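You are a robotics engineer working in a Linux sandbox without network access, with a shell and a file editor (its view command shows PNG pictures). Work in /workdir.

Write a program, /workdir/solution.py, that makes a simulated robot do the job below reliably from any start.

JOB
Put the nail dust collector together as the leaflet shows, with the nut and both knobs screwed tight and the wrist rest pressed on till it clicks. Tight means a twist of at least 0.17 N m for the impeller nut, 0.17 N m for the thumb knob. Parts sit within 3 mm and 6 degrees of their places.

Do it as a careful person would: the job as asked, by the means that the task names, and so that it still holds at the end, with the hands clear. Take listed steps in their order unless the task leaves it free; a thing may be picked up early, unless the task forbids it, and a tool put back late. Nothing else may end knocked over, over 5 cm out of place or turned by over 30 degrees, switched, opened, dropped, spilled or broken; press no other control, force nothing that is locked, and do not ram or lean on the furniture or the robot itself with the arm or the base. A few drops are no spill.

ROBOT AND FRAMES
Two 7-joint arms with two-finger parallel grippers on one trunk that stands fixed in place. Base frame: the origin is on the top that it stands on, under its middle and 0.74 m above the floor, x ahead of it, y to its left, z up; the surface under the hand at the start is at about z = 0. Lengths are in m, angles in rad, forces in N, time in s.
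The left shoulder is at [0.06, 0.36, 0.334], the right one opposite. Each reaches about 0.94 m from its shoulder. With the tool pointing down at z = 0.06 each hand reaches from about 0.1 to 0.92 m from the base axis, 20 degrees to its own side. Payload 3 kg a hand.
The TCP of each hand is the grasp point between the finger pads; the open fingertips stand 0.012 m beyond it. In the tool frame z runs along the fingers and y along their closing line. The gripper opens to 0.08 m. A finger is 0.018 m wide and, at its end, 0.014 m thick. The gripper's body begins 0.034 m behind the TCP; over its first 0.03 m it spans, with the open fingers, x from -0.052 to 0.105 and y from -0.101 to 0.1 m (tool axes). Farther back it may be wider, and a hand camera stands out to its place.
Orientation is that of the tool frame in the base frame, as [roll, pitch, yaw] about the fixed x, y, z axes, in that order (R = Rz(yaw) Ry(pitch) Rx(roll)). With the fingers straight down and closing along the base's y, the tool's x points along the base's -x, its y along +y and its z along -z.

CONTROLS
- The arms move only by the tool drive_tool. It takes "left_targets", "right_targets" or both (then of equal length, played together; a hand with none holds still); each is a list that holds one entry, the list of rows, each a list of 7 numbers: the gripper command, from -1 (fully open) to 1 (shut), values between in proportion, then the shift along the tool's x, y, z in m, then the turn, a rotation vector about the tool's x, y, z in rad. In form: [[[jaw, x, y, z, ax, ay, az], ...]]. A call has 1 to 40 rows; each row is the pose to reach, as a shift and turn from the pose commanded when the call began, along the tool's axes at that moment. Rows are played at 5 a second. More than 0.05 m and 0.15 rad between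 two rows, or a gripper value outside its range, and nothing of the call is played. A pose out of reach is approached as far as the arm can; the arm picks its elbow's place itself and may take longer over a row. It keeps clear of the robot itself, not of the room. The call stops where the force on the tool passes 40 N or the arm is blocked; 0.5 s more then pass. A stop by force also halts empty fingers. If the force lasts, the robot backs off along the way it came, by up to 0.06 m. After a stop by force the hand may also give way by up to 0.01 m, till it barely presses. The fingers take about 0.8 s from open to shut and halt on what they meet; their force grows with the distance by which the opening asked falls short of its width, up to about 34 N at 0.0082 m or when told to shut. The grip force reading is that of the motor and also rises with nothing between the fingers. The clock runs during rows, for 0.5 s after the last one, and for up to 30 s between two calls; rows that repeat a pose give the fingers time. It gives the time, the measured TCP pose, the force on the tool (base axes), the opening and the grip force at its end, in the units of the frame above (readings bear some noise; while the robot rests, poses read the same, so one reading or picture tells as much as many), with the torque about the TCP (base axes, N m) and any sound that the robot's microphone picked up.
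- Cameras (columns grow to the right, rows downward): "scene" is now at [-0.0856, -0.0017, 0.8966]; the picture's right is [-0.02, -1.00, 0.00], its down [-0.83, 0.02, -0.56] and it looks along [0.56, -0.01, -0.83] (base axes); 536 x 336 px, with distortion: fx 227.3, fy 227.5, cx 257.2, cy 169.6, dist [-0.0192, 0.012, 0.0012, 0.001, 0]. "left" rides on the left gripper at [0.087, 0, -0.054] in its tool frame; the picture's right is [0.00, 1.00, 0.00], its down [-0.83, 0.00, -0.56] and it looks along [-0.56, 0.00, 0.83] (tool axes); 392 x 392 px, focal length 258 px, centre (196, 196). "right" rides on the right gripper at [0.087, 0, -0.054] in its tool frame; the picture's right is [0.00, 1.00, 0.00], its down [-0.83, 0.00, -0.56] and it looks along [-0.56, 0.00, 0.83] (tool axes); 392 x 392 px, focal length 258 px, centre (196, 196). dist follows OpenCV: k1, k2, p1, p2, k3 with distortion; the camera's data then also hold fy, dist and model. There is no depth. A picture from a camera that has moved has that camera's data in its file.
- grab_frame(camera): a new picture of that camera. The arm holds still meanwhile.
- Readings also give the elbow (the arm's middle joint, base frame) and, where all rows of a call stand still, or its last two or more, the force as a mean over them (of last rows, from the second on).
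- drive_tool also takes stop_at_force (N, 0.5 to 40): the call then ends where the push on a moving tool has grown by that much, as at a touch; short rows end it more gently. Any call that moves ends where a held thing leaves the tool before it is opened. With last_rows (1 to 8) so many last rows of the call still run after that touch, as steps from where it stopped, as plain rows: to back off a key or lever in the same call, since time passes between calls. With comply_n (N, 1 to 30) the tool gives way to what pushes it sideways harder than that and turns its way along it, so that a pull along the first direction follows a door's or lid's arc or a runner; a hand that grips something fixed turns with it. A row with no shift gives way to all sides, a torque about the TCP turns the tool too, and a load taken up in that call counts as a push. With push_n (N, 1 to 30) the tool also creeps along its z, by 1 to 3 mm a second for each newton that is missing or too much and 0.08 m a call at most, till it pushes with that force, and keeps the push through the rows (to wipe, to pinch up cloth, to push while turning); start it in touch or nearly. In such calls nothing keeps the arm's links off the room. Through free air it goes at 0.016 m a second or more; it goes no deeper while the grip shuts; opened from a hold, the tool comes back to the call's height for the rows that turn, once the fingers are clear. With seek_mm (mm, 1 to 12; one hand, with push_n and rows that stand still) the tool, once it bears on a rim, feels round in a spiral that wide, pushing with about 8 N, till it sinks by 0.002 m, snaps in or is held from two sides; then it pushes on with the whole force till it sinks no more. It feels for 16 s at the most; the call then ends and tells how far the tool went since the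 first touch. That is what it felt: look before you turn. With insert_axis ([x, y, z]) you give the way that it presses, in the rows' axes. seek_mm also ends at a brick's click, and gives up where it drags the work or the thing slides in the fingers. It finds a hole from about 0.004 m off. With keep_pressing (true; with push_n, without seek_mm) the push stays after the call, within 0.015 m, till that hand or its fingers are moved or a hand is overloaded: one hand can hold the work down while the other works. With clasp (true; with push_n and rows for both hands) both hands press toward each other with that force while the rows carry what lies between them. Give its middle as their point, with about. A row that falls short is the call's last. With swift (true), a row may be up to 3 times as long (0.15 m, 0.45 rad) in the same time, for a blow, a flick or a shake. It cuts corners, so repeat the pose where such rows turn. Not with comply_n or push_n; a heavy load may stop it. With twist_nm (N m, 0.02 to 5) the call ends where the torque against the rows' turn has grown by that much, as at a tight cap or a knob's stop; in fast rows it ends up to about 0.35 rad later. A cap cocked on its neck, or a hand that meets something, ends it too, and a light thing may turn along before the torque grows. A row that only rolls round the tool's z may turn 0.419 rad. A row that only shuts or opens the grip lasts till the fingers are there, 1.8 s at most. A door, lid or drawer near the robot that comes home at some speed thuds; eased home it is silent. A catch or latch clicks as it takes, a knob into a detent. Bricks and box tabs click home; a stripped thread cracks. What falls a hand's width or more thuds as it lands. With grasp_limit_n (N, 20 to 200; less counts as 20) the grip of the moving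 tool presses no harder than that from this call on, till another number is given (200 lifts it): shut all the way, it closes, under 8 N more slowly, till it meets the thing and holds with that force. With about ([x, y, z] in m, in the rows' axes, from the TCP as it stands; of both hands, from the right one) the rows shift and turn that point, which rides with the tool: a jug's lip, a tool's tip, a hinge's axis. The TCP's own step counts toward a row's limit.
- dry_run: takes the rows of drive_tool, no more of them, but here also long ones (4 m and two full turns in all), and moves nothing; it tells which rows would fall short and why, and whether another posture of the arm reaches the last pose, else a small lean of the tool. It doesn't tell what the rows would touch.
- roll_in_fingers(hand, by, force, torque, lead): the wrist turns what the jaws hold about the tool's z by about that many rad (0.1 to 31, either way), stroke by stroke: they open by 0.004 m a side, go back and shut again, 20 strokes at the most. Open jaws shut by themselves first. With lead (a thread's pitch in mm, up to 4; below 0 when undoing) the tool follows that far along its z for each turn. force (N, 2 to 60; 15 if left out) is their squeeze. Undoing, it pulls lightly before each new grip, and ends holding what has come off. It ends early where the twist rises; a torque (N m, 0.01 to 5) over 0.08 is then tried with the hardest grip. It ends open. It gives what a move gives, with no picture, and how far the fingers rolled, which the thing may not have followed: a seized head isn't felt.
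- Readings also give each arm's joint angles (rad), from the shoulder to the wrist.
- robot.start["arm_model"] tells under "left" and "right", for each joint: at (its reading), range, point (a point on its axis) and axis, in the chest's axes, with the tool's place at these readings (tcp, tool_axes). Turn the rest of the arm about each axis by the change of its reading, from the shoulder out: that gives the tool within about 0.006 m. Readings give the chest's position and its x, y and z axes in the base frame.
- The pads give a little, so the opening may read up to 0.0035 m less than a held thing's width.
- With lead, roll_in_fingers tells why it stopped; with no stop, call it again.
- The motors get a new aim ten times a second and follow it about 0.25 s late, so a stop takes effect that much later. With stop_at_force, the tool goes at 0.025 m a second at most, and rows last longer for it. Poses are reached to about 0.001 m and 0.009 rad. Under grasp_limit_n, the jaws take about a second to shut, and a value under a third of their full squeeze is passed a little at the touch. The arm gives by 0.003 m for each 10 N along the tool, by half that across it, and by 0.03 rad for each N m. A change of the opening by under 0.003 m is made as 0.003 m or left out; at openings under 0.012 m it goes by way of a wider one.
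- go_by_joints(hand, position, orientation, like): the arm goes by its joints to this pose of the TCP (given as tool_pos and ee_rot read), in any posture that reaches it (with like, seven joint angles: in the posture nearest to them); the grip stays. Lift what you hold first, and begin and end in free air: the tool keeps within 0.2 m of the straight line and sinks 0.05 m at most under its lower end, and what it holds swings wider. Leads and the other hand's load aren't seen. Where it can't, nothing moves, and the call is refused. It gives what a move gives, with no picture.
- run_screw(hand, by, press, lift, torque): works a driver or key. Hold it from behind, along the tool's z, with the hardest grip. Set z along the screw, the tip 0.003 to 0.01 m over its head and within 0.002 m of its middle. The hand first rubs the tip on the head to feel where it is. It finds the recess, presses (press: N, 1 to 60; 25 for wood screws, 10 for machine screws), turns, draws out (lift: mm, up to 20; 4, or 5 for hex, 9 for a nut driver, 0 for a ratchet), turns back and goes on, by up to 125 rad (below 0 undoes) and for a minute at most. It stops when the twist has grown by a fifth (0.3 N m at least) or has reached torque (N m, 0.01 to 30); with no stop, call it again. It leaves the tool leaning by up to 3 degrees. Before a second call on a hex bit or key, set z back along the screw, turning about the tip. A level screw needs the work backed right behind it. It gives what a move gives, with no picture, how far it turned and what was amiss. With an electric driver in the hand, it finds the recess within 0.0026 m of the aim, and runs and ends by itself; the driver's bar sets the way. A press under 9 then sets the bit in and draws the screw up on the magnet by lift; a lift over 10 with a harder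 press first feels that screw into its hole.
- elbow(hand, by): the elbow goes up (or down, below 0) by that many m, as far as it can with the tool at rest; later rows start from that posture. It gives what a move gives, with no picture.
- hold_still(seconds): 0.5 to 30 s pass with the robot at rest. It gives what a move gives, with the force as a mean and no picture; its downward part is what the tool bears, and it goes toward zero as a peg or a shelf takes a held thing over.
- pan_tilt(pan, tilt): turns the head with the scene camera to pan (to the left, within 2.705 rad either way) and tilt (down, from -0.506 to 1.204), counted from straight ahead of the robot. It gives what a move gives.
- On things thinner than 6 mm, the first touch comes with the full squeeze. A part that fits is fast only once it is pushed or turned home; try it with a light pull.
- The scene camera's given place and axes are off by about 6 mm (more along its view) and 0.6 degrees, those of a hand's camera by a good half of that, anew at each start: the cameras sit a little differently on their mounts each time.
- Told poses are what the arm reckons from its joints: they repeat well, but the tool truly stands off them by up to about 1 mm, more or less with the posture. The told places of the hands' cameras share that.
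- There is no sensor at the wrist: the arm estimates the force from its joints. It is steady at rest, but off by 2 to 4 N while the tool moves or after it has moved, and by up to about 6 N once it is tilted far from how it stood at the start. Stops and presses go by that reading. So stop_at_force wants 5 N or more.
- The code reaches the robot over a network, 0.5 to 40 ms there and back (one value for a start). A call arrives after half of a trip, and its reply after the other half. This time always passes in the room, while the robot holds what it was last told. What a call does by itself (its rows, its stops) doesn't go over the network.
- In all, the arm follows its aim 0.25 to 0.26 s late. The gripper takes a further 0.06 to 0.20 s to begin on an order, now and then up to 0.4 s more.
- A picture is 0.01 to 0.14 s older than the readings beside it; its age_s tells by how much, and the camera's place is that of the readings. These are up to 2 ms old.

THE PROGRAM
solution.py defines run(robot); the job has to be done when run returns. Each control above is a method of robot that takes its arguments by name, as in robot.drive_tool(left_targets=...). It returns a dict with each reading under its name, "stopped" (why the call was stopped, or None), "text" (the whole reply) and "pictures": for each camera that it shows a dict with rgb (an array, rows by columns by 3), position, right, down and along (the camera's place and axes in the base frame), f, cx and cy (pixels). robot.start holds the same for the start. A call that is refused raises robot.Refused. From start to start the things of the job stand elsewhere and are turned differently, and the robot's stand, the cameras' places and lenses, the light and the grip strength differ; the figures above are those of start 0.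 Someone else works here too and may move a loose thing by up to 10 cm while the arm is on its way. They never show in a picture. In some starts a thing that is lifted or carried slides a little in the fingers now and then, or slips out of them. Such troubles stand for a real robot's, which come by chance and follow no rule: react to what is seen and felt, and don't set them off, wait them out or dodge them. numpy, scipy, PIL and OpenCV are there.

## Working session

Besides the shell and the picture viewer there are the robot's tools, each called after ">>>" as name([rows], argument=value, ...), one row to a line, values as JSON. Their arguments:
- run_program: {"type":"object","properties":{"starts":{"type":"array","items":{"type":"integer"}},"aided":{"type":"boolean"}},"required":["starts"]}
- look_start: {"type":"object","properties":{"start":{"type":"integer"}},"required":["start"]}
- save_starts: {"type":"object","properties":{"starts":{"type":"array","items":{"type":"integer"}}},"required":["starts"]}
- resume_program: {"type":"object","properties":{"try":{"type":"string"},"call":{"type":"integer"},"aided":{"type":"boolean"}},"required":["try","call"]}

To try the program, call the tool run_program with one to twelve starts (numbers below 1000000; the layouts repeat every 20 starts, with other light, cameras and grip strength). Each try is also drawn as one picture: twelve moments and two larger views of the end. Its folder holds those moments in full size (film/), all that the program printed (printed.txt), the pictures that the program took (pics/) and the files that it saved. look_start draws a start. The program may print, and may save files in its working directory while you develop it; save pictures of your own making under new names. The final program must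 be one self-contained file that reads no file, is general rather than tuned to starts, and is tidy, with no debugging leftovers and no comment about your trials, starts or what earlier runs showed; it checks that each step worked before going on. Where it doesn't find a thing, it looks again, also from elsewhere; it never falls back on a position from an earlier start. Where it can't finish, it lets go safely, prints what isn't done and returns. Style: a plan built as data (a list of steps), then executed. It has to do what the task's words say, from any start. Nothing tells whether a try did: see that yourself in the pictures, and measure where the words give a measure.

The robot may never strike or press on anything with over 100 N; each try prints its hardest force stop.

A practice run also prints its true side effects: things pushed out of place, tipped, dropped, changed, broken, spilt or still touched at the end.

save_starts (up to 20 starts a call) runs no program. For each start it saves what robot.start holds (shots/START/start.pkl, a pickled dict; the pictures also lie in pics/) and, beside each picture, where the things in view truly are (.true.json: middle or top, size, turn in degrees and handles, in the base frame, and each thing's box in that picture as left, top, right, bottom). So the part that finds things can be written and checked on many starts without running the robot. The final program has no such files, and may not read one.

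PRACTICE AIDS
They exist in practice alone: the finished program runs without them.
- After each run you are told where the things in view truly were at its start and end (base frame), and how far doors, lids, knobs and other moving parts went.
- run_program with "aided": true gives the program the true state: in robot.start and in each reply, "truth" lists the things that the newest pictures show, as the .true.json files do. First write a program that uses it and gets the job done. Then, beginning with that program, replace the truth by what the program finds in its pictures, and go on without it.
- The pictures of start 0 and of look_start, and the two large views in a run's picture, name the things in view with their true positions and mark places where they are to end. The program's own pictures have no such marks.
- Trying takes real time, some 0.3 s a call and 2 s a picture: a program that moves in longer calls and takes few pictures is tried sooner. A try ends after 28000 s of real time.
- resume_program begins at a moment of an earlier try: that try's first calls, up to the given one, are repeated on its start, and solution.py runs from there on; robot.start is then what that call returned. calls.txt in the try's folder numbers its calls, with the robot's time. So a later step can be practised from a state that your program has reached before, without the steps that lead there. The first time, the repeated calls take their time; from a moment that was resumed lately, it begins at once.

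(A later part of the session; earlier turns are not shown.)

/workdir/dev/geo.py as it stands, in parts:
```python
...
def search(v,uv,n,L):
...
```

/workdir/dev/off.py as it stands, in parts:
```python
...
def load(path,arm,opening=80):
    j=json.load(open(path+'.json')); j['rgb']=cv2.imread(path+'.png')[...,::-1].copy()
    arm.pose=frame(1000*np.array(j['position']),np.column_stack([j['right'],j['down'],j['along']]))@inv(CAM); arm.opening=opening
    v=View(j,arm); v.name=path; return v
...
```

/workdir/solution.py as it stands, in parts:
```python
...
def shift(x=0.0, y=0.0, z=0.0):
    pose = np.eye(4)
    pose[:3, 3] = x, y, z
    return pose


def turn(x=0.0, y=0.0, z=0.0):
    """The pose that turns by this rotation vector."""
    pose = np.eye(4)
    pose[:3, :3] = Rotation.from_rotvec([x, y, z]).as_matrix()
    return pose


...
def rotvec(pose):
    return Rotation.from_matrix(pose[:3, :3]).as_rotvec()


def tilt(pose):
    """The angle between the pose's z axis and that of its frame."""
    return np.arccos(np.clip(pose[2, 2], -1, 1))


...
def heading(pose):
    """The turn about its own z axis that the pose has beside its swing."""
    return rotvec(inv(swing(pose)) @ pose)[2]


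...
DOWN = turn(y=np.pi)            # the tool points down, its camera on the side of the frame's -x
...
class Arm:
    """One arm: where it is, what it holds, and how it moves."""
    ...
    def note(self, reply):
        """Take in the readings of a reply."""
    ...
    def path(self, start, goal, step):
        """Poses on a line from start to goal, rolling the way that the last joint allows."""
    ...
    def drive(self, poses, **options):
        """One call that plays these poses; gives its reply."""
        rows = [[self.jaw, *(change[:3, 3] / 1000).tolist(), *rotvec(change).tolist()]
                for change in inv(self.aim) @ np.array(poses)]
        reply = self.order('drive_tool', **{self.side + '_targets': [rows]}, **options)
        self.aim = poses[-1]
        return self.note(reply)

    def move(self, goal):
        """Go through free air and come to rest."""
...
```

```bash
cd /workdir && cat dev/layer.py dev/inject.py dev/ed.py dev/lg.py dev/full.py
```

```text
# ================= practice-only logging layer =================
import pickle as _pk, time as _time, traceback as _tb
np.set_printoptions(precision=2, suppress=True, linewidth=250)
_LOG = open('log.txt', 'w', buffering=1)
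_S = dict(n=0, t=0, pics=0, truth={}, depth=0, eps=[], job=None)
def _log(*a): print(f"[{_S['n']:4} {_S['t']:6.1f}]", *a, file=_LOG)
def _p(T): return f"({T[0,3]:.1f} {T[1,3]:.1f} {T[2,3]:.1f} h{np.degrees(heading(T)):.1f} t{np.degrees(tilt(T)):.1f})"
def _th(t): return 'None' if t is None else f"{t.kind.name}{_p(t.pose)} mid{np.round(t.middle,1)} sup{t.support:.2f} sc{t.score:.2f}"
class _Robot:
    def __init__(s, r): s._r = r; s.start = r.start; s.Refused = r.Refused
    def __getattr__(s, name):
        f = getattr(s._r, name)
        def call(**kw):
            _S['n'] += 1
            try: r = f(**kw)
            except s.Refused as e:
                _log('   REFUSED', name, str(e)[:300]); raise
            _S['t'] = r.get('t', _S['t'])
            if name == 'grab_frame':
                _S['pics'] += 1; _S['last_truth'] = r.get('truth') or []
                return r
            _S['grip'] = max(r.get('right_grip_force', 0), _S.get('grip', 0))
            h = kw.get('hand') or ('left' if 'left_targets' in kw else 'right')
            extra = [l for l in r['text'].split('\n') if not l.startswith(('t:', 'left_', 'right_', 'chest', 'head', 'left joints', 'right joints'))]
            o = {k: v for k, v in kw.items() if 'targets' not in k and k != 'hand'}
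            if h + '_tool_pos' in r:
                R = Rotation.from_euler('xyz', r[h + '_ee_rot']).as_matrix(); T = frame(1000 * np.array(r[h + '_tool_pos']), R)
                pred = _S['job'].arms[h].roll(T) if _S['job'] else 0
                _log(f"   {name[:5]} {h[0]} n{len(kw.get(h + '_targets', [[]])[0])} {o or ''} {_p(T @ DOWN)} f{r[h + '_ft_force']} m{r[h + '_moment']} w{1000 * r[h + '_gripper_width']:.1f} q5-7{r[h + '_joint angles'][4:]}~{pred:.2f} e{norm(_S['job'].arms[h].posture(T)[1] - 1000 * np.array(r[h + '_elbow'])):.0f}", ' | '.join(e[:(200 if name == 'drive_tool' else 400)] for e in extra))
            return r
        return call
_vinit = View.__init__
def _view(s, picture, arm):
    _vinit(s, picture, arm); s.index = _S['pics']; s.call = _S['n']; s.tool = arm.pose; s.opening = arm.opening; s.truth = _S.get('last_truth')
    s.load = arm.load and (arm.load.kind.name, arm.load.pose)
View.__init__ = _view
def _pack(x):
    if isinstance(x, View): return dict(view=x.index, side=x.arm.side, tool=x.tool, opening=x.opening, mount=x.arm.mount, eye=x.arm.eye, load=x.load, own=np.array_equal(x.told, x.arm.eye), truth=x.truth)
    if isinstance(x, Thing): return dict(thing=x.kind.name, pose=x.pose, support=x.support, score=x.score, seen_from=x.seen_from)
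    if isinstance(x, Kind): return dict(kind=x.name)
    if isinstance(x, Arm): return dict(arm=x.side, load=_pack(x.load))
    if isinstance(x, Step): return dict(step=PLAN.index(x))
    if isinstance(x, (list, tuple)): return [_pack(y) for y in x]
    return x if isinstance(x, (np.ndarray, float, int, str, bool, type(None))) else None
def _truth(kind):
    key = {'nut': 'impeller nut', 'knob': 'thumb knob', 'impeller': 'fan impeller', 'nut or knob': ' '}.get(kind.name, kind.name)
    return [(t['centre'], t['yaw'], t['tilt']) for t in _S.get('last_truth') or [] if key in t['name'] and 'board' not in t['name']]
_fit, _best, _shade, _look = fit, best_fit, shade, Bench.look_round
def fit(guess, views, *a, **k):
    t = _fit(guess, views, *a, **k)
    if not _S['depth']: _log('  fit', [v.index for v in views], _th(t), 'truth', _truth(t.kind))
    return t
def best_fit(guesses, views, *a, **k):
    _S['depth'] += 1; t0 = _time.process_time()
    try: all_ = sorted((_fit(g, views, *a, **k) for g in guesses), key=lambda t: -t.score)
    finally: _S['depth'] -= 1
    t = all_[0]; rest = [x for x in all_ if norm(x.middle - t.middle) > 2 or abs(x.pose[:3, 2] @ t.pose[:3, 2]) < 0.97 or x.pose[:3, 2] @ t.pose[:3, 2] < 0 or (t.kind.turns and abs(x.pose[:3, 0] @ t.pose[:3, 0]) < 0.9)]
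    if not _S.get('quiet'): _log('  best', [v.index for v in views], _th(t), '| next', rest and f'sup{rest[0].support:.2f} sc{rest[0].score:.0f} t{np.degrees(tilt(rest[0].pose)):.0f}', f'{_time.process_time() - t0:.1f}s', 'truth', _truth(t.kind))
    return t
def shade(t, *a):
    v = _shade(t, *a); _log('  shade', t.kind.name, np.round(t.middle), f'{v:.2f}'); return v
def _wrap(cls, name, show=None):
    f = getattr(cls, name)
    def g(s, *a, **k):
        _S['job'] = s; _log(name, *[getattr(x, 'side', None) or getattr(x, 'name', None) or (_th(x) if isinstance(x, Thing) else x.kind.name if isinstance(x, Step) else '') for x in a])
        ep = dict(name=name, call=_S['n'], args=_pack(a), things=_pack(s.things()), fitted=_pack(s.fitted), first=_S['pics'] + 1)
        try:
            r = f(s, *a, **k); ep['result'] = _pack(r)
        except Setback as e:
            if not getattr(e, 'logged', 0): _log('SETBACK', e); e.logged = 1
            raise
        finally:
            ep['views'] = [v for v in _S.get('views', []) if v['view'] >= ep['first']]; _S['eps'].append(ep)
        if show: _log(' ->', name, show(s, a, r))
        return r
    setattr(cls, name, g)
_alook = Arm.look
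def _armlook(s):
    v = _alook(s); _S.setdefault('views', []).append(_pack(v)); return v
Arm.look = _armlook
_wrap(Bench, 'survey', lambda s, a, r: '; '.join(f'{t.kind.name}{np.round(t.middle)} {t.score:.2f}' for t in s.loose + s.doubtful).replace('nut or knob', 'S'))
_wrap(Bench, 'calibrate', lambda s, a, r: f'{a[0].mount[:3,3]} {1000*rotvec(a[0].mount)}')
_wrap(Bench, 'identify', lambda s, a, r: _th(r))
_wrap(Bench, 'measure_housing')
_wrap(Assembly, 'pick', lambda s, a, r: f'load {_p(a[0].load.pose @ DOWN)}')
_acheck = Arm.check_load
def _check(arm):
    was = arm.load.pose; _S['depth'] += 1; _S['quiet'] = 1
    try: v = _acheck(arm)
    finally: _S['depth'] -= 1; _S['quiet'] = 0
    T = [apply(inv(arm.pose), 1000 * np.array(t[0])) - arm.load.middle for t in _truth(arm.load.kind)]
    _log(' -> check_load', v.index, f'{arm.load.pose[2, 3] - was[2, 3]:+.1f}', _p(arm.load.pose @ DOWN), f'sup{arm.load.support:.2f}', *[f'trueoff {np.round(t, 1)}' for t in T if norm(t) < 30])
    return v
Arm.check_load = _check
_wrap(Assembly, 'insert', lambda s, a, r: f"{r.kind.name} after {_S['n'] - _S['eps'][-1]['call']} calls, off {(r.pose[:3, 3] - apply(s.housing.pose, [*a[1].seat[:2], a[1].rests])) @ a[0].pose[:3, :3]} grip {_S.get('grip')}")
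_wrap(Assembly, 'look_at_seat', lambda s, a, r: _th(r))
for _n in ('move_clear', 'sight', 'hand_over', 'stand_up', 'put_down', 'carry_out', 'let_go'): _wrap(Assembly, _n)
_run = run
def run(robot):
    try: _run(_Robot(robot))
    except Exception:
        _log('CRASH', _tb.format_exc()); raise
    finally:
        _log('END cpu', _time.process_time()); _pk.dump(_S['eps'], open('episodes.pkl', 'wb'))


# ================= practice-only: let parts go at random places on their way =================
TRIES = 5
_I = dict(left=None, count={}, dice=None)
_lift, _drive = Handler.lift, Arm.drive
def _ilift(s, arm, part):
    if _I['dice'] is None: _I['dice'] = np.random.default_rng(int(abs(arm.robot.start['left_tool_pos'][0]) * 1e4 + abs(arm.robot.start['right_tool_pos'][1]) * 1e6))
    key = len(s.steps); _I['left'] = None
    if _I['count'].get(key, 0) < 1 and not s.over_housing(part):
        seat = apply(s.housing.pose, s.steps[0].seat)
        _I['left'] = (seat, _I['dice'].uniform(0, min(norm(seat[:2] - part.middle[:2]), 220)), key)
    _lift(s, arm, part)
def _idrive(arm, poses, **o):
    if arm.load and _I['left'] and not o:
        seat, dist, key = _I['left']
        near = [i for i, p in enumerate(poses) if norm(p[:2, 3] - seat[:2]) < dist + 15]
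        if near:
            _I['left'] = None; _I['count'][key] = 1; k = near[0]; poses = poses[:k + 2]; _log('INJECT', arm.load.kind.name, dist)
            rows = [[1.0 if i < k - 1 else float(1 - (arm.opening + 14) / 40), *(c[:3, 3] / 1000).tolist(), *rotvec(c).tolist()] for i, c in enumerate(inv(arm.aim) @ np.array(poses[:k + 1] + poses[k:k + 1]))]
            arm.robot.drive_tool(**{arm.side + '_targets': [rows]}); arm.aim = poses[k]
            return _drive(arm, [arm.aim] * 2)
    return _drive(arm, poses, **o)
Handler.lift, Arm.drive = _ilift, _idrive
def sub(path, old, new, count=1):
    s=open(path).read(); assert s.count(old)>=1,(path,old); open(path,'w').write(s.replace(old,new,count))
def between(path, a, b, new):
    s=open(path).read(); i=s.index(a); j=s.index(b,i); open(path,'w').write(s[:i]+new+s[j:])
G='src/1_geometry.py'; T='src/2_things.py'; V='src/3_vision.py'; A='src/4_arm.py'; J='src/5_job.py'; L='dev/layer.py'
import sys,re
run=sys.argv[1]; a,b=(int(sys.argv[2]),int(sys.argv[3])) if len(sys.argv)>3 else (0,99999); mode=sys.argv[4] if len(sys.argv)>4 else 'brief'
for l in open(f'runs/{run}/log.txt'):
    m=re.match(r'\[\s*(\d+)\s+([\d.]+)\] (.*)',l)
    if not m: print(l.rstrip()[:200]); continue
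    n,t,x=int(m[1]),m[2],m[3]
    if not a<=n<=b: continue
    x=x.replace("{'stop_at_force': 7}","F").replace('the force on the tool changed by as much as was asked','TOUCH').replace('; the commanded pose','').replace(' hand)',')')
    x=re.sub(r'TOUCH.*','TOUCH',x); x=re.sub(r'mid\[[^]]*\] ','',x) if 'all' not in mode else x
    move=x.startswith('   ')
    if mode=='steps':
        if not re.match(r'carry_out|INJECT|SETBACK|CRASH|END|hand_over|move_clear|stand_up| -> insert| -> look_at| -> ident| -> check|   REF',x): continue
    elif mode=='brief':
        if (move and x.strip().startswith('drive') and '|' not in x and 'TOUCH' not in x) or x.startswith(('measure','  shade',' -> inspect','check_load',' -> survey','survey','look_at','  fit')) or 'leaflet' in x: continue
    if move and 'all' not in mode: x=re.sub(r'q5-7\[[^]]*\]\S* ','',x); x=x.replace('drive ','').replace(', ',' ')
    print(n,t.split('.')[0],x.strip()[:250])
"""Offline: the whole program's namespace with a stand-in robot, and replay of logged episodes."""
import sys,json,glob,time,pickle,cv2,numpy as np
sys.path.insert(0,'dev')
from mont import mont
np.set_printoptions(precision=2,suppress=True,linewidth=220)
exec(''.join(open(f).read() for f in sorted(glob.glob('src/[0-9]_*.py'))))
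class Dummy:
    start=pickle.load(open('shots/0/start.pkl','rb'))
    Refused=KeyError
KINDS={k.name:k for k in (HOUSING,LEAFLET,IMPELLER,NUT,KNOB,SMALL,FILTER,GRILLE,REST)}
def thing(d): return Thing(KINDS[d['thing']],d['pose'],d['support'],d['score'],d.get('seen_from'))
def episodes(run): return pickle.load(open(f'runs/{run}/episodes.pkl','rb'))
def job_for(ep):
    job=Assembly(Dummy); T=[thing(d) for d in ep['things']]
    job.housing,job.leaflet=T[:2]; job.fitted=[thing(d) for d in ep.get('fitted',[])]; job.loose=T[2:len(T)-len(job.fitted)]
    return job
def picture_files(run): return sorted((f for f in glob.glob(f'runs/{run}/pics/*.png') if not f.split('/')[-1].startswith('000_')),key=lambda f:int(f.split('/')[-1].split('_')[0]))
def view_of(run,d,job=None):
    f=picture_files(run)[d['view']-1]; j=json.load(open(f[:-4]+'.json')); j['rgb']=cv2.imread(f)[...,::-1].copy()
    arm=Arm(Dummy,d['side']); arm.pose=arm.aim=d['tool']; arm.opening=d['opening']; arm.mount=d['mount']; arm.eyes=[d['eye']]
    if d['load']: arm.load=Thing(KINDS[d['load'][0]],d['load'][1])
    v=View(j,arm); v.name=f; v.truth=d['truth']; v.index=d['view']; return v
def P(T): return f"({T[0,3]:.1f} {T[1,3]:.1f} {T[2,3]:.1f} h{np.degrees(heading(T)):.1f} t{np.degrees(tilt(T)):.1f})"
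def overlay(v,things,S=2,crop=None,others=()):
    im=cv2.resize(v.rgb.clip(0,255).astype(np.uint8)[...,::-1],None,fx=S,fy=S,interpolation=cv2.INTER_CUBIC); im=(255*(im/255.)**0.8).astype(np.uint8)
    for c in cv2.findContours(cv2.resize(np.uint8(v.free),None,fx=S,fy=S),cv2.RETR_LIST,cv2.CHAIN_APPROX_SIMPLE)[0]: cv2.polylines(im,[c],True,(255,255,0),1)
    for t in things:
        Q,off,sl,cl=match(t,v,[o for o in others if o is not t],2)
        for q,o,c in zip((v.project(Q)+0.5)*S-0.5,off,cl):
            cv2.circle(im,(int(q[0]*16),int(q[1]*16)),14,(0,255,0) if abs(o)<1 and c>.5 else (0,0,255),-1,cv2.LINE_AA,4)
    if crop:
        c=(v.project(things[0].middle)*S).astype(int); h=crop*S//2; im=cv2.copyMakeBorder(im,h,h,h,h,0)[max(c[1],0):max(c[1],0)+2*h,max(c[0],0):max(c[0],0)+2*h]
    return im
```

```bash
cd /workdir && python3 - <<'E'
import pickle,numpy as np
np.set_printoptions(precision=4,suppress=True,linewidth=200)
s=pickle.load(open('shots/0/start.pkl','rb'))
print(s.keys())
for side in ('left','right'):
    m=s['arm_model'][side]
    for k,v in m.items(): print(side,k,v)
    print(s[side+'_joint angles'],s[side+'_tool_pos'],s[side+'_ee_rot'],s[side+'_elbow'])
print(s['chest position'],s['chest axes'])
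E
ls runs | tail -30; ls runs/021_start10; head -30 runs/021_start10/calls.txt; grep -h "short\|out of reach\|meet the robot" runs/021_*/log.txt | cut -c1-420 | head -30
```

```text
dict_keys(['stopped', 'text', 't', 'left_tool_pos', 'left_ee_rot', 'left_ft_force', 'left_moment', 'left_gripper_width', 'left_grip_force', 'left_joint angles', 'left_elbow', 'right_tool_pos', 'right_ee_rot', 'right_ft_force', 'right_moment', 'right_gripper_width', 'right_grip_force', 'right_joint angles', 'right_elbow', 'chest position', 'chest axes', 'head pan, tilt', 'pictures', 'arm_model'])
left at [0.43651, 0.09896, 0.05864, 1.91131, -0.00628, 1.13115, 0.49724]
left range [[-2.86234, 2.86234], [-1.72788, 1.72788], [-2.86234, 2.86234], [0.10472, 3.03687], [-2.86234, 2.86234], [-0.57596, 3.12414], [-3.64774, 2.07694]]
left point [[0.06, 0.36, 0.0], [0.06, 0.36, 0.0], [0.0883, 0.3468, 0.3145], [0.1605, 0.3078, 0.3064], [0.497, 0.1256, 0.2177], [0.497, 0.1256, 0.2177], [0.5744, 0.0836, 0.1107]]
left axis [[0.0, 0.0, -1.0], [0.4227, 0.9063, 0.0], [-0.0895, 0.0418, -0.9951], [0.4748, 0.8801, -0.0058], [-0.7953, 0.4319, 0.4253], [0.4772, 0.8788, -0.0001], [-0.0003, 0.0002, 1.0]]
left slides [False, False, False, False, False, False, False]
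left tcp [0.5744, 0.0836, 0.0107]
left tool_axes [[-1.0, 0.0002, -0.0003], [0.0002, 1.0, -0.0002], [0.0003, -0.0002, -1.0]]
[0.436, 0.099, 0.059, 1.911, -0.007, 1.131, 0.497] [0.5745, 0.0835, 0.3447] [-3.141, 0.0, -3.141] [0.161, 0.308, 0.6401]
right at [0.10105, -0.35657, 0.12689, 2.42967, 0.05044, 1.0664, 0.19478]
right range [[-2.86234, 2.86234], [-1.72788, 1.72788], [-2.86234, 2.86234], [0.10472, 3.03687], [-2.86234, 2.86234], [-0.57596, 3.12414], [-3.64774, 2.07694]]
right point [[0.06, -0.36, 0.0], [0.06, -0.36, 0.0], [-0.0497, -0.3711, 0.2962], [0.0255, -0.353, 0.3247], [0.3935, -0.2758, 0.2113], [0.3935, -0.2758, 0.2113], [0.4798, -0.2587, 0.1043]]
right axis [[0.0, 0.0, 1.0], [-0.1008, 0.9949, 0.0], [-0.3473, -0.0352, 0.9371], [-0.2181, 0.9749, -0.0442], [0.8587, 0.1702, -0.4833], [-0.1944, 0.9809, 0.0], [-0.0001, 0.0, -1.0]]
right slides [False, False, False, False, False, False, False]
right tcp [0.4798, -0.2587, 0.0043]
right tool_axes [[-1.0, -0.0009, 0.0001], [-0.0009, 1.0, 0.0], [-0.0001, 0.0, -1.0]]
[0.101, -0.356, 0.127, 2.429, 0.051, 1.066, 0.195] [0.4799, -0.2586, 0.3382] [3.142, 0.0, -3.14] [0.0261, -0.3532, 0.6589]
[-0.0001, -0.0002, 0.3341] [[1.0, 0.0, 0.0], [0.0, 1.0, 0.0], [0.0, 0.0, 1.0]]
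014_start12
014_start2
014_start3
015_start1
015_start2
015_start3
015_start4
016_start4
017_start4
018_start4
019_start0
019_start1
019_start12
019_start3
020_start12
020_start17
020_start2
020_start5
020_start6
020_start7
020_start8
020_start9
021_start10
021_start11
021_start13
021_start14
021_start15
021_start16
021_start19
021_start25
calls.txt
episodes.pkl
film
film.png
log.txt
pics
printed.txt
solution.py
1 0.9 s drive_tool
2 2.8 s drive_tool
3 2.8 s grab_frame
4 4.7 s drive_tool
5 5.6 s drive_tool
6 7.6 s drive_tool
7 7.6 s grab_frame
8 10.1 s drive_tool
9 10.1 s grab_frame
10 11.9 s drive_tool
11 25.5 s drive_tool
12 25.6 s grab_frame
13 28.7 s drive_tool
14 28.7 s grab_frame
15 31.9 s drive_tool
16 31.9 s grab_frame
17 33.0 s drive_tool
18 33.0 s grab_frame
19 36.2 s drive_tool
20 36.2 s grab_frame
21 39.3 s drive_tool
22 39.3 s grab_frame
23 43.1 s drive_tool
24 46.7 s drive_tool
25 46.7 s grab_frame
26 49.8 s drive_tool
27 49.8 s grab_frame
28 53.0 s drive_tool
29 53.0 s grab_frame
30 54.1 s drive_tool
[  55  104.4]    elbow r n0 {'by': 0.027467812746070193} (322.3 -320.9 87.2 h133.7 t0.2) f[0.1, 0.7, 0.4] m[-0.05, 0.03, 0.08] w80.0 q5-7[1.145, 0.415, -2.934]~-2.18 e135 right hand out of reach, approached as far as the arm can: row 1
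[  58  108.6]    elbow r n0 {'by': 0.06332173184433906} (322.9 -321.0 87.2 h43.8 t0.1) f[0.3, -0.3, 0.6] m[0.12, 0.11, 0.01] w80.0 q5-7[1.175, 0.435, -1.386]~-0.62 e143 right hand out of reach, approached as far as the arm can: row 1
[  61  112.8]    elbow r n0 {'by': 0.06636615392646059} (322.5 -320.9 87.0 h-46.3 t0.2) f[0.1, 0.3, 0.3] m[-0.1, 0.07, 0.05] w80.0 q5-7[1.189, 0.44, 0.183]~0.97 e147 right hand out of reach, approached as far as the arm can: row 1
[  74  132.9]    drive r n20  (321.5 -321.0 84.8 h17.2 t6.9) f[0.0, -1.1, 0.3] m[0.25, 0.03, 0.08] w26.2 q5-7[1.59, 0.562, -1.215]~-0.35 e199 right hand out of reach, approached as far as the arm can: row 20 (row 20: joint 4 at its end (1 is at the shoulder); short by 0.003 m and 0.122 rad)
[  75  133.8]    drive r n20  (322.5 -321.9 86.0 h29.9 t6.8) f[0.0, -0.1, -0.5] m[0.05, 0.08, 0.13] w26.2 q5-7[1.592, 0.595, -1.429]~-0.57 e210 right hand out of reach, approached as far as the arm can: row 2 (row 2: joint 4 at its end (1 is at the shoulder); short by 0.002 m and 0.052 rad)
[  76  134.8]    drive r n6  (322.6 -323.1 86.6 h42.0 t7.0) f[0.5, -0.2, -0.4] m[0.0, 0.12, 0.09] w26.2 q5-7[1.609, 0.644, -1.646]~-0.80 e225 right hand out of reach, approached as far as the arm can: row 2 (row 2: joint 4 at its end (1 is at the shoulder); short by 0.003 m and 0.07 rad)
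[  76  134.8] SETBACK the right arm fell short of its goal
[  77  135.5]    drive r n3  (323.7 -323.0 88.4 h41.8 t7.0) f[0.6, 0.5, -1.0] m[0.06, 0.08, 0.08] w26.2 q5-7[1.588, 0.627, -1.637]~-0.79 e217 right hand out of reach, approached as far as the arm can: row 1 (row 1: joint 4 at its end (1 is at the shoulder); short by 0.018 m and 0.0 rad)
[  86  152.1]    elbow r n0 {'by': 0.027878890978594653} (316.8 -324.1 79.2 h-135.0 t6.8) f[0.5, -0.4, 0.6] m[0.08, 0.11, -0.01] w38.1 q5-7[1.569, 0.384, 1.395]~2.25 e141 right hand out of reach, approached as far as the arm can: row 1
[  87  152.8]    drive r n19  (317.8 -324.5 80.2 h-134.6 t6.8) f[-1.1, -0.8, 0.5] m[0.08, -0.03, 0.1] w38.1 q5-7[1.571, 0.422, 1.393]~2.25 e153 right hand out of reach, approached as far as the arm can: row 1 (row 1: joint 4 at its end (1 is at the shoulder); short by 0.017 m and 0.122 rad)
[  88  153.5]    drive r n3  (317.8 -324.5 80.1 h-134.6 t6.8) f[-1.1, -0.8, 0.6] m[0.06, -0.04, 0.08] w38.1 q5-7[1.571, 0.422, 1.393]~2.25 e153 right hand out of reach, approached as far as the arm can: row 1 (row 1: joint 4 at its end (1 is at the shoulder); short by 0.019 m and 0.0 rad)
[ 127  248.0]    elbow r n0 {'by': 0.032421078830838834} (324.6 -321.7 87.7 h143.4 t0.3) f[-0.1, -0.2, 0.6] m[0.11, 0.1, 0.07] w79.4 q5-7[1.133, 0.401, -3.098]~-2.35 e133 right hand out of reach, approached as far as the arm can: row 1
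[ 130  252.2]    elbow r n0 {'by': 0.06055514715324614} (322.5 -321.1 87.4 h53.3 t0.1) f[0.1, -1.1, 0.1] m[0.31, 0.13, 0.13] w79.4 q5-7[1.225, 0.469, -1.58]~-0.78 e157 right hand out of reach, approached as far as the arm can: row 1
[ 133  256.4]    elbow r n0 {'by': 0.07062516583446643} (322.1 -321.2 87.6 h-37.0 t0.1) f[-0.5, -0.1, -0.1] m[0.11, 0.11, 0.07] w79.4 q5-7[1.218, 0.463, -0.002]~0.79 e154 right hand out of reach, approached as far as the arm can: row 1
[ 146  278.3]    drive r n20  (321.8 -321.4 85.1 h16.7 t6.8) f[0.2, 0.7, -0.4] m[-0.05, 0.08, 0.11] w25.9 q5-7[1.546, 0.463, -1.206]~-0.35 e165 right hand out of reach, approached as far as the arm can: row 20 (row 20: joint 4 at its end (1 is at the shoulder); short by 0.003 m and 0.14 rad)
[ 147  279.4]    drive r n20  (322.1 -322.3 85.9 h33.0 t6.8) f[-0.3, 0.1, -0.6] m[0.09, 0.19, 0.01] w25.9 q5-7[1.613, 0.656, -1.484]~-0.63 e229 right hand out of reach, approached as far as the arm can: row 3 (row 3: joint 4 at its end (1 is at the shoulder); short by 0.004 m and 0.14 rad)
[ 148  280.3]    drive r n6  (322.8 -322.6 88.1 h45.0 t6.6) f[0.0, -0.7, -0.8] m[0.15, 0.1, 0.11] w25.9 q5-7[1.567, 0.581, -1.681]~-0.82 e204 right hand out of reach, approached as far as the arm can: row 2 (row 2: joint 4 at its end (1 is at the shoulder); short by 0.002 m and 0.07 rad)
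[ 148  280.3] SETBACK the right arm fell short of its goal
[ 149  281.1]    drive r n3  (323.7 -322.5 88.7 h44.9 t6.6) f[0.1, -0.2, -0.4] m[0.08, 0.07, 0.12] w25.9 q5-7[1.59, 0.663, -1.676]~-0.81 e230 right hand out of reach, approached as far as the arm can: row 1 (row 1: joint 4 at its end (1 is at the shoulder); short by 0.018 m and 0.0 rad)
[ 158  298.6]    elbow r n0 {'by': 0.03317197237139737} (317.0 -323.6 79.7 h-135.0 t6.7) f[-0.4, -0.3, -0.6] m[0.18, 0.22, 0.01] w37.8 q5-7[1.543, 0.344, 1.405]~2.27 e128 right hand out of reach, approached as far as the arm can: row 1
[ 199  395.7]    elbow r n0 {'by': 0.024443078467872623} (324.1 -318.9 87.5 h135.1 t0.3) f[0.3, 0.3, 1.2] m[0.04, 0.06, -0.01] w79.7 q5-7[1.11, 0.4, -2.932]~-2.20 e129 right hand out of reach, approached as far as the arm can: row 1
[ 202  399.9]    elbow r n0 {'by': 0.060220100749545966} (323.8 -319.6 87.8 h45.2 t0.1) f[-0.2, 0.1, 0.0] m[0.08, 0.14, 0.15] w79.7 q5-7[1.124, 0.396, -1.37]~-0.63 e129 right hand out of reach, approached as far as the arm can: row 1
[ 205  404.2]    elbow r n0 {'by': 0.059981227195851715} (324.3 -319.4 87.9 h-44.7 t0.2) f[-0.3, -0.4, 1.7] m[0.12, 0.05, 0.09] w79.7 q5-7[1.134, 0.405, 0.188]~0.92 e131 right hand out of reach, approached as far as the arm can: row 1
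[ 218  424.0]    drive r n20  (321.7 -321.3 85.3 h16.7 t7.4) f[-0.3, -0.1, -1.2] m[0.04, -0.12, 0.08] w25.9 q5-7[1.559, 0.428, -1.222]~-0.36 e156 right hand out of reach, approached as far as the arm can: row 20 (row 20: joint 4 at its end (1 is at the shoulder); short by 0.003 m and 0.14 rad)
[ 219  424.9]    drive r n20  (322.3 -322.2 86.0 h29.0 t7.0) f[-0.4, 0.3, -1.1] m[0.15, 0.21, 0.02] w25.9 q5-7[1.588, 0.579, -1.424]~-0.58 e202 right hand out of reach, approached as far as the arm can: row 2 (row 2: joint 4 at its end (1 is at the shoulder); short by 0.002 m and 0.07 rad)
[ 220  425.8]    drive r n6  (322.9 -323.3 86.3 h40.8 t7.1) f[-0.3, 0.3, -1.3] m[0.1, 0.13, 0.02] w25.9 q5-7[1.607, 0.63, -1.63]~-0.78 e220 right hand out of reach, approached as far as the arm can: row 2 (row 2: joint 4 at its end (1 is at the shoulder); short by 0.003 m and 0.07 rad)
[ 220  425.8] SETBACK the right arm fell short of its goal
[ 221  426.5]    drive r n3  (323.8 -323.3 88.2 h40.8 t7.1) f[-0.5, -0.6, -1.2] m[0.08, 0.16, 0.13] w25.9 q5-7[1.585, 0.611, -1.621]~-0.78 e212 right hand out of reach, approached as far as the arm can: row 1 (row 1: joint 4 at its end (1 is at the shoulder); short by 0.018 m and 0.0 rad)
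[ 231  443.2]    drive r n19  (316.2 -324.4 79.4 h-134.2 t7.2) f[-1.0, -0.6, -0.4] m[0.05, -0.15, 0.14] w37.8 q5-7[1.593, 0.356, 1.36]~2.25 e137 right hand out of reach, approached as far as the arm can: row 1 (row 1: joint 4 at its end (1 is at the shoulder); short by 0.018 m and 0.122 rad)
[ 232  443.9]    drive r n3  (317.2 -324.6 80.4 h-134.1 t7.2) f[-0.7, -0.2, -1.2] m[0.12, -0.01, 0.11] w37.8 q5-7[1.574, 0.337, 1.367]~2.25 e129 right hand out of reach, approached as far as the arm can: row 1 (row 1: joint 4 at its end (1 is at the shoulder); short by 0.019 m and 0.0 rad)
```

```bash
cd /workdir && python3 - <<'E'
import re,glob,numpy as np
for f in sorted(glob.glob('runs/02[01]_*/log.txt')):
    Q=[];n=0
    for l in open(f):
        m=re.search(r'(drive|elbow|roll_) (\w) .*\(([-\d.]+) ([-\d.]+) ([-\d.]+) h([-\d.]+) t([\d.]+)\).*q5-7\[([^]]*)\]~([-\d.]+) e(\d+)',l)
        if m:
            q=[float(x) for x in m[8].split(',')]; n+=m[1]=='elbow'
            Q.append([float(m[7]),*q,float(m[9]),int(m[10])])
    Q=np.array(Q); U=Q[Q[:,0]<2]
    print(f[5:-8],len(Q),'elbows',n,'upright |q5| pct',np.percentile(abs(U[:,1]),[50,90,99,100]).round(2),'e',np.percentile(U[:,5],[50,90,99,100]).round(0),'q6min',U[:,2].min(),'q7err',np.percentile(abs(U[:,3]-U[:,4]),[50,90,99,100]).round(2))
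E
python3 dev/lg.py 021_start25 0 99999 steps | tail -32 | cut -c1-150
```

```text
020_start12 417 elbows 6 upright |q5| pct [0.15 0.42 0.72 0.88] e [ 26.  64. 135. 168.] q6min 0.096 q7err [0.11 0.3  0.47 0.58]
020_start17 442 elbows 13 upright |q5| pct [0.24 0.5  0.8  0.86] e [ 36.  82. 136. 145.] q6min 0.096 q7err [0.17 0.34 0.56 5.94]
020_start2 340 elbows 13 upright |q5| pct [0.15 0.39 0.68 0.72] e [ 26.  64. 116. 143.] q6min 0.073 q7err [0.1  0.26 0.49 0.54]
020_start5 389 elbows 13 upright |q5| pct [0.16 0.34 0.79 0.96] e [ 28.  68. 142. 160.] q6min 0.077 q7err [0.12 0.25 0.55 0.66]
020_start6 482 elbows 17 upright |q5| pct [0.17 0.37 0.6  0.66] e [ 29.  63. 113. 131.] q6min 0.077 q7err [0.12 0.25 0.39 0.44]
020_start7 527 elbows 34 upright |q5| pct [0.2  0.55 1.22 1.29] e [ 40. 101. 246. 275.] q6min 0.098 q7err [0.14 0.38 0.85 5.46]
020_start8 449 elbows 35 upright |q5| pct [0.27 0.66 1.34 1.48] e [ 47. 111. 249. 302.] q6min 0.012 q7err [0.19 0.47 1.04 5.92]
020_start9 509 elbows 17 upright |q5| pct [0.17 0.38 0.7  0.84] e [ 29.  63. 122. 162.] q6min 0.031 q7err [0.11 0.27 0.53 5.87]
021_start10 297 elbows 45 upright |q5| pct [0.3  1.2  1.36 1.37] e [ 70. 151. 215. 220.] q6min 0.396 q7err [0.22 0.79 0.87 0.87]
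021_start11 251 elbows 5 upright |q5| pct [0.25 1.2  1.2  1.21] e [ 46. 267. 267. 268.] q6min 0.141 q7err [0.19 5.52 5.86 5.95]
021_start13 177 elbows 13 upright |q5| pct [0.19 0.44 0.79 0.82] e [ 40. 100. 148. 156.] q6min 0.284 q7err [0.15 0.32 0.55 0.58]
021_start14 1332 elbows 80 upright |q5| pct [0.14 0.49 0.99 1.26] e [ 27.  92. 222. 295.] q6min 0.148 q7err [0.1  0.33 0.67 5.96]
021_start15 215 elbows 13 upright |q5| pct [0.16 0.36 0.64 0.8 ] e [ 22.  76. 118. 154.] q6min 0.126 q7err [0.12 0.26 0.45 0.56]
021_start16 284 elbows 10 upright |q5| pct [0.16 0.41 0.64 0.73] e [ 37.  75. 120. 139.] q6min 0.284 q7err [0.12 0.28 0.42 0.46]
021_start19 358 elbows 31 upright |q5| pct [0.32 1.22 1.22 1.22] e [ 59. 274. 274. 274.] q6min 0.03 q7err [0.24 5.51 5.89 5.96]
021_start25 557 elbows 48 upright |q5| pct [0.27 0.57 0.98 1.18] e [ 55. 109. 195. 249.] q6min 0.106 q7err [0.19 0.4  0.64 0.74]
415 883 -> look_at_seat None
440 932 -> identify grille(535.7 122.3 3.6 h131.0 t2.9) sup0.72 sc540.63
450 944 SETBACK the grille slipped out of the fingers
452 949 carry_out grille over the studs
472 985 -> look_at_seat None
498 1035 -> identify grille(537.0 122.1 3.6 h132.2 t2.5) sup0.75 sc583.90
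512 1052 -> check_load 137 +3.5 (0.4 0.0 32.6 h0.0 t0.4) sup0.70 trueoff [ 0.3  0.3 -0.3]
519 1061 -> insert grille after 11 calls, off [0.03 0.38 0.2 ] grip 33.7
527 1073 -> look_at_seat grille(456.5 -78.4 59.6 h87.3 t0.0) sup0.71 sc507.98
527 1073 carry_out first knob tight
554 1124 -> identify knob(620.3 -205.3 -0.4 h0.0 t0.0) sup0.72 sc151.26
567 1143 INJECT knob 173.47965058888155
569 1145 SETBACK the knob slipped out of the fingers
572 1150 carry_out first knob tight
590 1182 -> look_at_seat None
621 1235 -> identify knob(600.4 -180.7 -0.7 h1.1 t0.0) sup0.73 sc143.55
641 1262 -> check_load 167 +0.0 (-0.2 0.0 25.7 h0.0 t0.0) sup0.70 trueoff [ 0.6  0.9 -1. ]
648 1269 -> insert knob after 13 calls, off [0.15 0.23 0.8 ] grip 33.7
666 1469 -> look_at_seat knob(456.7 -0.9 62.9 h89.0 t0.0) sup0.65 sc109.85
666 1469 carry_out second knob tight
694 1518 -> identify knob(511.2 -185.2 26.6 h-32.3 t179.5) sup0.74 sc219.53
694 1518 move_clear right knob(511.2 -185.2 26.6 h-32.3 t179.5) sup0.74 sc219.53
715 1556 SETBACK the right arm fell short of its goal
720 1560 carry_out second knob tight
721 1561 SETBACK the right arm fell short of its goal
724 1563 carry_out second knob tight
725 1564 SETBACK the right arm fell short of its goal
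728 1566 carry_out second knob tight
729 1567 SETBACK the right arm fell short of its goal
732 1569 carry_out second knob tight
733 1570 SETBACK the right arm fell short of its goal
736 1572 END cpu 194.873259859
```

```bash
cd /workdir && cat > dev/x7.py <<'E'


import time
np.set_printoptions(precision=2, suppress=True, linewidth=250)
def run(robot):
    arm = Arm(robot, 'right'); left = Arm(robot, 'left')
    L = open('log.txt', 'w', buffering=1)
    def show(tag, r):
        extra = [l for l in r['text'].split('\n') if not l.startswith(('t:', 'left_', 'right_', 'chest', 'head'))]
        print(tag, r.get('t'), np.round(arm.pose[:3, 3]), f'h{np.degrees(heading(arm.pose @ DOWN)):.0f} t{np.degrees(tilt(arm.pose @ DOWN)):.1f}', r.get('right_joint angles'), r.get('right_elbow'), extra, file=L)
    def rows(poses): return [[arm.jaw, *(c[:3, 3] / 1000).tolist(), *rotvec(c).tolist()] for c in inv(arm.aim) @ np.array(poses)]
    def dry(tag, poses):
        t0 = time.time()
        try: r = robot.dry_run(right_targets=[rows(poses)]); print('DRY', tag, f'{time.time() - t0:.2f}s', r.keys() if tag == 'a' else '', r['text'], file=L)
        except robot.Refused as e: print('DRY refused', tag, e, file=L)
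    def go(tag, goal, test=True):
        P = arm.path(arm.aim, goal, 40) + [goal]
        if test: dry(tag, P[:40])
        for i in range(0, len(P), 40):
            r = arm.drive(P[i:i + 40]); show(tag, r)
        arm.aim = arm.pose if norm(arm.pose[:3, 3] - goal[:3, 3]) > 3 or norm(rotvec(inv(goal) @ arm.pose)) > .03 else goal
    def jo(tag, goal, like=None):
        k = dict(like=list(like)) if like is not None else {}
        t0 = time.time()
        try:
            r = robot.go_by_joints(hand='right', position=(goal[:3, 3] / 1000).tolist(), orientation=Rotation.from_matrix(goal[:3, :3]).as_euler('xyz').tolist(), **k)
            arm.note(r); arm.aim = goal; show(f'JO {tag} {time.time() - t0:.1f}s', r)
        except robot.Refused as e: print('JO refused', tag, e, file=L)
    q0 = robot.start['right_joint angles']
    left.move(shift(470, 470, 330) @ DOWN)
    at = lambda x, y, z, h=0, lx=0, ly=0: shift(x, y, z) @ turn(np.radians(lx), np.radians(ly)) @ turn(z=np.radians(h)) @ DOWN
    go('a', at(520, -400, 150))
    for h in (60, 120, 0, -60, 0): go(f'roll{h}', at(520, -400, 150, h), False)
    for k in range(2): show('still', arm.drive([arm.aim] * 10))
    for lx, ly in ((30, 0), (0, 0), (-30, 0), (0, 0), (0, -30), (0, 0), (0, 30), (0, 0)): go(f'lean{lx},{ly}', at(520, -400, 150, 0, lx, ly), False)
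    go('near', at(321, -340, 130))
    go('nearroll', at(321, -340, 130, 90))
    go('nearroll', at(321, -340, 130, 0))
    go('nearup', at(300, -340, 200, 0))
    go('nearroll', at(300, -340, 200, -60))
    dry('far', [at(1100, -340, 200)])
    dry('long', [at(500, -340, 200), at(500, -340, 200, 100), at(500, -340, 200, 179)])
    jo('back', at(520, -400, 200), q0)
    jo('same', at(520, -400, 200), q0)
    jo('roll', at(520, -400, 200, 150), q0)
    jo('near', at(321, -340, 130), q0)
    jo('toonear', at(200, -340, 130), q0)
    jo('far', at(700, -100, 200, 0), q0)
    jo('lean', at(520, -400, 200, 0, 30, 0), q0)
    jo('park', at(470, -470, 330), q0)
    go('end', at(470, -470, 300))
E
cp solution.py dev/last_solution.py; cat src/[1-4]_*.py dev/x7.py > solution.py
```

```text
(no output)
```

>>> run_program(starts=[0], aided=true)

```text
start 0: the program ran to its end; ended at 64 s after 40 calls; force stops 0; side effects: none; picture: runs/022_start0/film.png
truly, at the start (base frame, m): collector housing middle [0.535, -0.077, 0.038], turned 86.0 degrees; fan impeller middle [0.518, -0.349, 0.016], turned -97.0 degrees; pleated filter middle [0.454, 0.323, 0.021], turned -50.0 degrees; top grille middle [0.637, 0.274, 0.021], turned 89.0 degrees; impeller nut middle [0.62, -0.211, 0.008], turned -149.0 degrees; thumb knob middle [0.401, -0.216, 0.014], turned -3.0 degrees; thumb knob middle [0.427, -0.367, 0.02], turned -9.0 degrees; wrist rest middle [0.621, -0.418, 0.017], turned -73.0 degrees; impeller board middle [0.541, -0.337, 0.003], turned 78.0 degrees; dust collector leaflet middle [0.238, -0.096, 0.133], turned 86.0 degrees; filter board middle [0.564, 0.275, 0.003], turned 89.0 degrees
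truly, at the end (base frame, m): collector housing middle [0.535, -0.077, 0.038], turned 86.0 degrees; fan impeller middle [0.518, -0.349, 0.016], turned -97.0 degrees; pleated filter middle [0.454, 0.323, 0.021], turned -50.0 degrees; top grille middle [0.637, 0.274, 0.021], turned 89.0 degrees; impeller nut middle [0.62, -0.211, 0.008], turned -149.0 degrees; thumb knob middle [0.401, -0.216, 0.014], turned -3.0 degrees; thumb knob middle [0.427, -0.367, 0.02], turned -9.0 degrees; wrist rest middle [0.621, -0.418, 0.017], turned -73.0 degrees; impeller board middle [0.541, -0.337, 0.003], turned 78.0 degrees; filter board middle [0.564, 0.275, 0.003], turned 89.0 degrees
```

```bash
cd /workdir && cut -c1-520 runs/022_start0/log.txt
```

```text
DRY a 0.08s dict_keys(['stopped', 'text', 'every row is in reach', 'truth', 'pictures']) every row is in reach
a 4.9 [ 520. -400.  150.] h0 t0.1 [-0.042, 0.072, -0.044, 2.527, 0.007, 0.543, -0.094] [0.165, -0.3678, 0.6429] ["right joints allow a turn about the tool's z of: [2.094, -3.491]"]
roll60 7.2 [ 520. -400.  149.] h60 t0.1 [-0.094, 0.073, 0.007, 2.527, -0.002, 0.543, -1.133] [0.165, -0.3689, 0.6431] ["right joints allow a turn about the tool's z of: [3.142, -2.443]"]
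roll120 9.5 [ 520. -400.  150.] h120 t0.1 [-0.145, 0.072, 0.056, 2.527, -0.012, 0.543, -2.173] [0.1639, -0.37, 0.643] ["right joints allow a turn about the tool's z of: [4.189, -1.396]"]
roll0 13.2 [ 519. -400.  150.] h-0 t0.0 [-0.044, 0.072, -0.044, 2.529, 0.007, 0.541, -0.093] [0.1648, -0.3681, 0.643] ["right joints allow a turn about the tool's z of: [2.094, -3.491]"]
roll-60 15.5 [ 519. -400.  150.] h-60 t0.1 [0.009, 0.07, -0.094, 2.529, 0.01, 0.541, 0.955] [0.1639, -0.3671, 0.6429] ["right joints allow a turn about the tool's z of: [1.047, -4.538]"]
roll0 17.8 [ 520. -400.  150.] h-0 t0.1 [-0.044, 0.073, -0.044, 2.527, 0.007, 0.543, -0.093] [0.1651, -0.3679, 0.6431] ["right joints allow a turn about the tool's z of: [2.094, -3.491]"]
still 20.3 [ 520. -400.  150.] h-0 t0.1 [-0.044, 0.073, -0.044, 2.525, 0.009, 0.543, -0.093] [0.1651, -0.3679, 0.6431] ["right joints allow a turn about the tool's z of: [2.094, -3.491]"]
still 22.8 [ 520. -400.  150.] h-0 t0.1 [-0.044, 0.073, -0.044, 2.525, 0.009, 0.543, -0.093] [0.1651, -0.3679, 0.6431] ["right joints allow a turn about the tool's z of: [2.094, -3.491]"]
lean30,0 24.3 [ 520. -400.  150.] h-0 t30.0 [-0.202, 0.145, -0.023, 2.414, 0.709, 0.852, -0.773] [0.1841, -0.387, 0.635] ["right joints allow a turn about the tool's z of: [2.793, -2.793]"]
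lean0,0 25.8 [ 520. -400.  150.] h0 t0.2 [-0.04, 0.072, -0.045, 2.527, -0.002, 0.545, -0.087] [0.1652, -0.3681, 0.643] ["right joints allow a turn about the tool's z of: [2.094, -3.491]"]
lean-30,0 27.3 [ 520. -400.  150.] h-0 t29.9 [0.113, 0.117, -0.075, 2.464, -0.792, 0.761, 0.681] [0.179, -0.3531, 0.6381] ["right joints allow a turn about the tool's z of: [1.396, -4.363]"]
lean0,0 28.9 [ 520. -400.  150.] h0 t0.0 [-0.042, 0.072, -0.044, 2.527, 0.007, 0.543, -0.094] [0.165, -0.3678, 0.6429] ["right joints allow a turn about the tool's z of: [2.094, -3.491]"]
lean0,-30 31.1 [ 519. -400.  150.] h-0 t29.9 [-0.799, 0.126, 0.714, 2.81, 0.098, -0.286, -0.209] [0.1699, -0.395, 0.6399] ["right joints allow a turn about the tool's z of: [3.491, -4.712]"]
lean0,0 32.7 [ 520. -400.  150.] h0 t0.1 [-0.506, 0.079, 0.412, 2.527, -0.058, 0.546, -0.047] [0.1641, -0.3801, 0.643] ["right joints allow a turn about the tool's z of: [2.094, -3.665]"]
lean0,30 34.2 [ 520. -400.  150.] h-0 t30.0 [-0.44, 0.333, 0.38, 2.117, -0.157, 1.246, 0.045] [0.2319, -0.4069, 0.6081] ["right joints allow a turn about the tool's z of: [2.094, -4.189]"]
lean0,0 35.7 [ 520. -400.  150.] h-0 t0.2 [-0.492, 0.079, 0.396, 2.527, -0.052, 0.545, -0.049] [0.164, -0.379, 0.643] ["right joints allow a turn about the tool's z of: [2.094, -3.665]"]
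DRY near 0.14s  every row is in reach
near 38.3 [ 323. -341.  130.] h-0 t0.2 [-0.871, -1.042, 1.391, 3.033, 1.335, 1.063, -0.749] [-0.0489, -0.1049, 0.5059] ["right joints allow a turn about the tool's z of: [0.0, -2.793]"]
DRY nearroll 0.21s  every row is in reach
nearroll 41.4 [ 323. -340.  130.] h90 t0.1 [-0.871, -1.037, 1.391, 3.032, 1.326, 1.063, -2.316] [-0.0491, -0.1051, 0.507] ["right joints allow a turn about the tool's z of: [0.0, -1.222]"]
DRY nearroll 0.07s  every row is in reach
nearroll 44.5 [ 323. -341.  130.] h-0 t0.2 [-0.871, -1.052, 1.398, 3.033, 1.342, 1.072, -0.75] [-0.0501, -0.103, 0.503] ["right joints allow a turn about the tool's z of: [0.0, -2.793]"]
DRY nearup 0.21s  right hand would fall short: row 1, 2, 3 (row 1: the arm would meet the robot's body; short by 0.037 m and 0.0 rad; no clear posture reaches the last pose from here; it does with the tool turned by [-0.192, 0.192, 0.0] rad about the base axes)
nearup 45.2 [ 323. -341.  130.] h0 t0.2 [-0.871, -1.052, 1.398, 3.033, 1.34, 1.072, -0.752] [-0.0501, -0.103, 0.503] ["right hand out of reach, approached as far as the arm can: row 1 (row 1: the arm would meet the robot's body; short by 0.037 m and 0.0 rad)", "right joints allow a turn about the tool's z of: [0.0, -2.793]"]
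DRY nearroll 0.14s  right hand would fall short: row 1, 2, 3, 4, 5, 6, 7, 8, 9 (row 1: the arm would meet the robot's body; short by 0.009 m and 0.14 rad; no clear posture reaches the last pose from here; it does with the tool turned by [-0.122, 0.227, 0.0] rad about the base axes)
nearroll 46.0 [ 323. -341.  130.] h0 t0.2 [-0.871, -1.052, 1.398, 3.033, 1.342, 1.072, -0.752] [-0.0501, -0.103, 0.503] ["right hand out of reach, approached as far as the arm can: row 1 (row 1: the arm would meet the robot's body; short by 0.009 m and 0.14 rad)", "right joints allow a turn about the tool's z of: [0.0, -2.793]"]
DRY far 0.10s  right hand would fall short: row 1 (row 1: joint 1 at its end (1 is at the shoulder); short by 0.237 m and 0.0 rad; no clear posture reaches the last pose from here)
DRY long 0.07s  every row is in reach
JO back 1.9s 48.9 [ 520. -400.  200.] h-0 t0.1 [-0.168, -0.045, 0.08, 2.506, 0.005, 0.679, -0.091] [0.1279, -0.365, 0.6532] []
JO same 0.4s 49.6 [ 520. -400.  200.] h-0 t0.1 [-0.168, -0.045, 0.082, 2.508, 0.005, 0.677, -0.091] [0.1279, -0.365, 0.6532] []
JO roll 2.8s 54.1 [ 520. -400.  200.] h150 t0.2 [-1.621, 1.401, 1.714, 2.388, -1.354, 1.543, -1.843] [0.126, -0.6729, 0.3991] []
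JO refused near it found no way there; nothing moved
JO refused toonear it found no way there; nothing moved
JO far 3.0s 58.8 [ 699. -100.  200.] h0 t0.1 [0.41, 0.565, -0.03, 1.607, 0.019, 0.969, 0.37] [0.2801, -0.267, 0.5572] []
JO lean 1.8s 61.3 [ 520. -401.  200.] h0 t30.0 [-0.628, 0.035, 0.391, 2.41, 0.627, 0.939, -0.679] [0.149, -0.3859, 0.647] []
JO park 1.1s 63.0 [ 470. -470.  330.] h-0 t0.1 [-0.084, -0.375, -0.169, 2.468, -0.07, 1.044, -0.206] [0.0181, -0.3711, 0.6581] []
DRY end 0.05s  every row is in reach
end 64.0 [ 470. -470.  300.] h-0 t0.1 [-0.084, -0.339, -0.175, 2.515, -0.068, 0.962, -0.209] [0.0301, -0.3719, 0.659] ["right joints allow a turn about the tool's z of: [2.443, -4.189]"]
```

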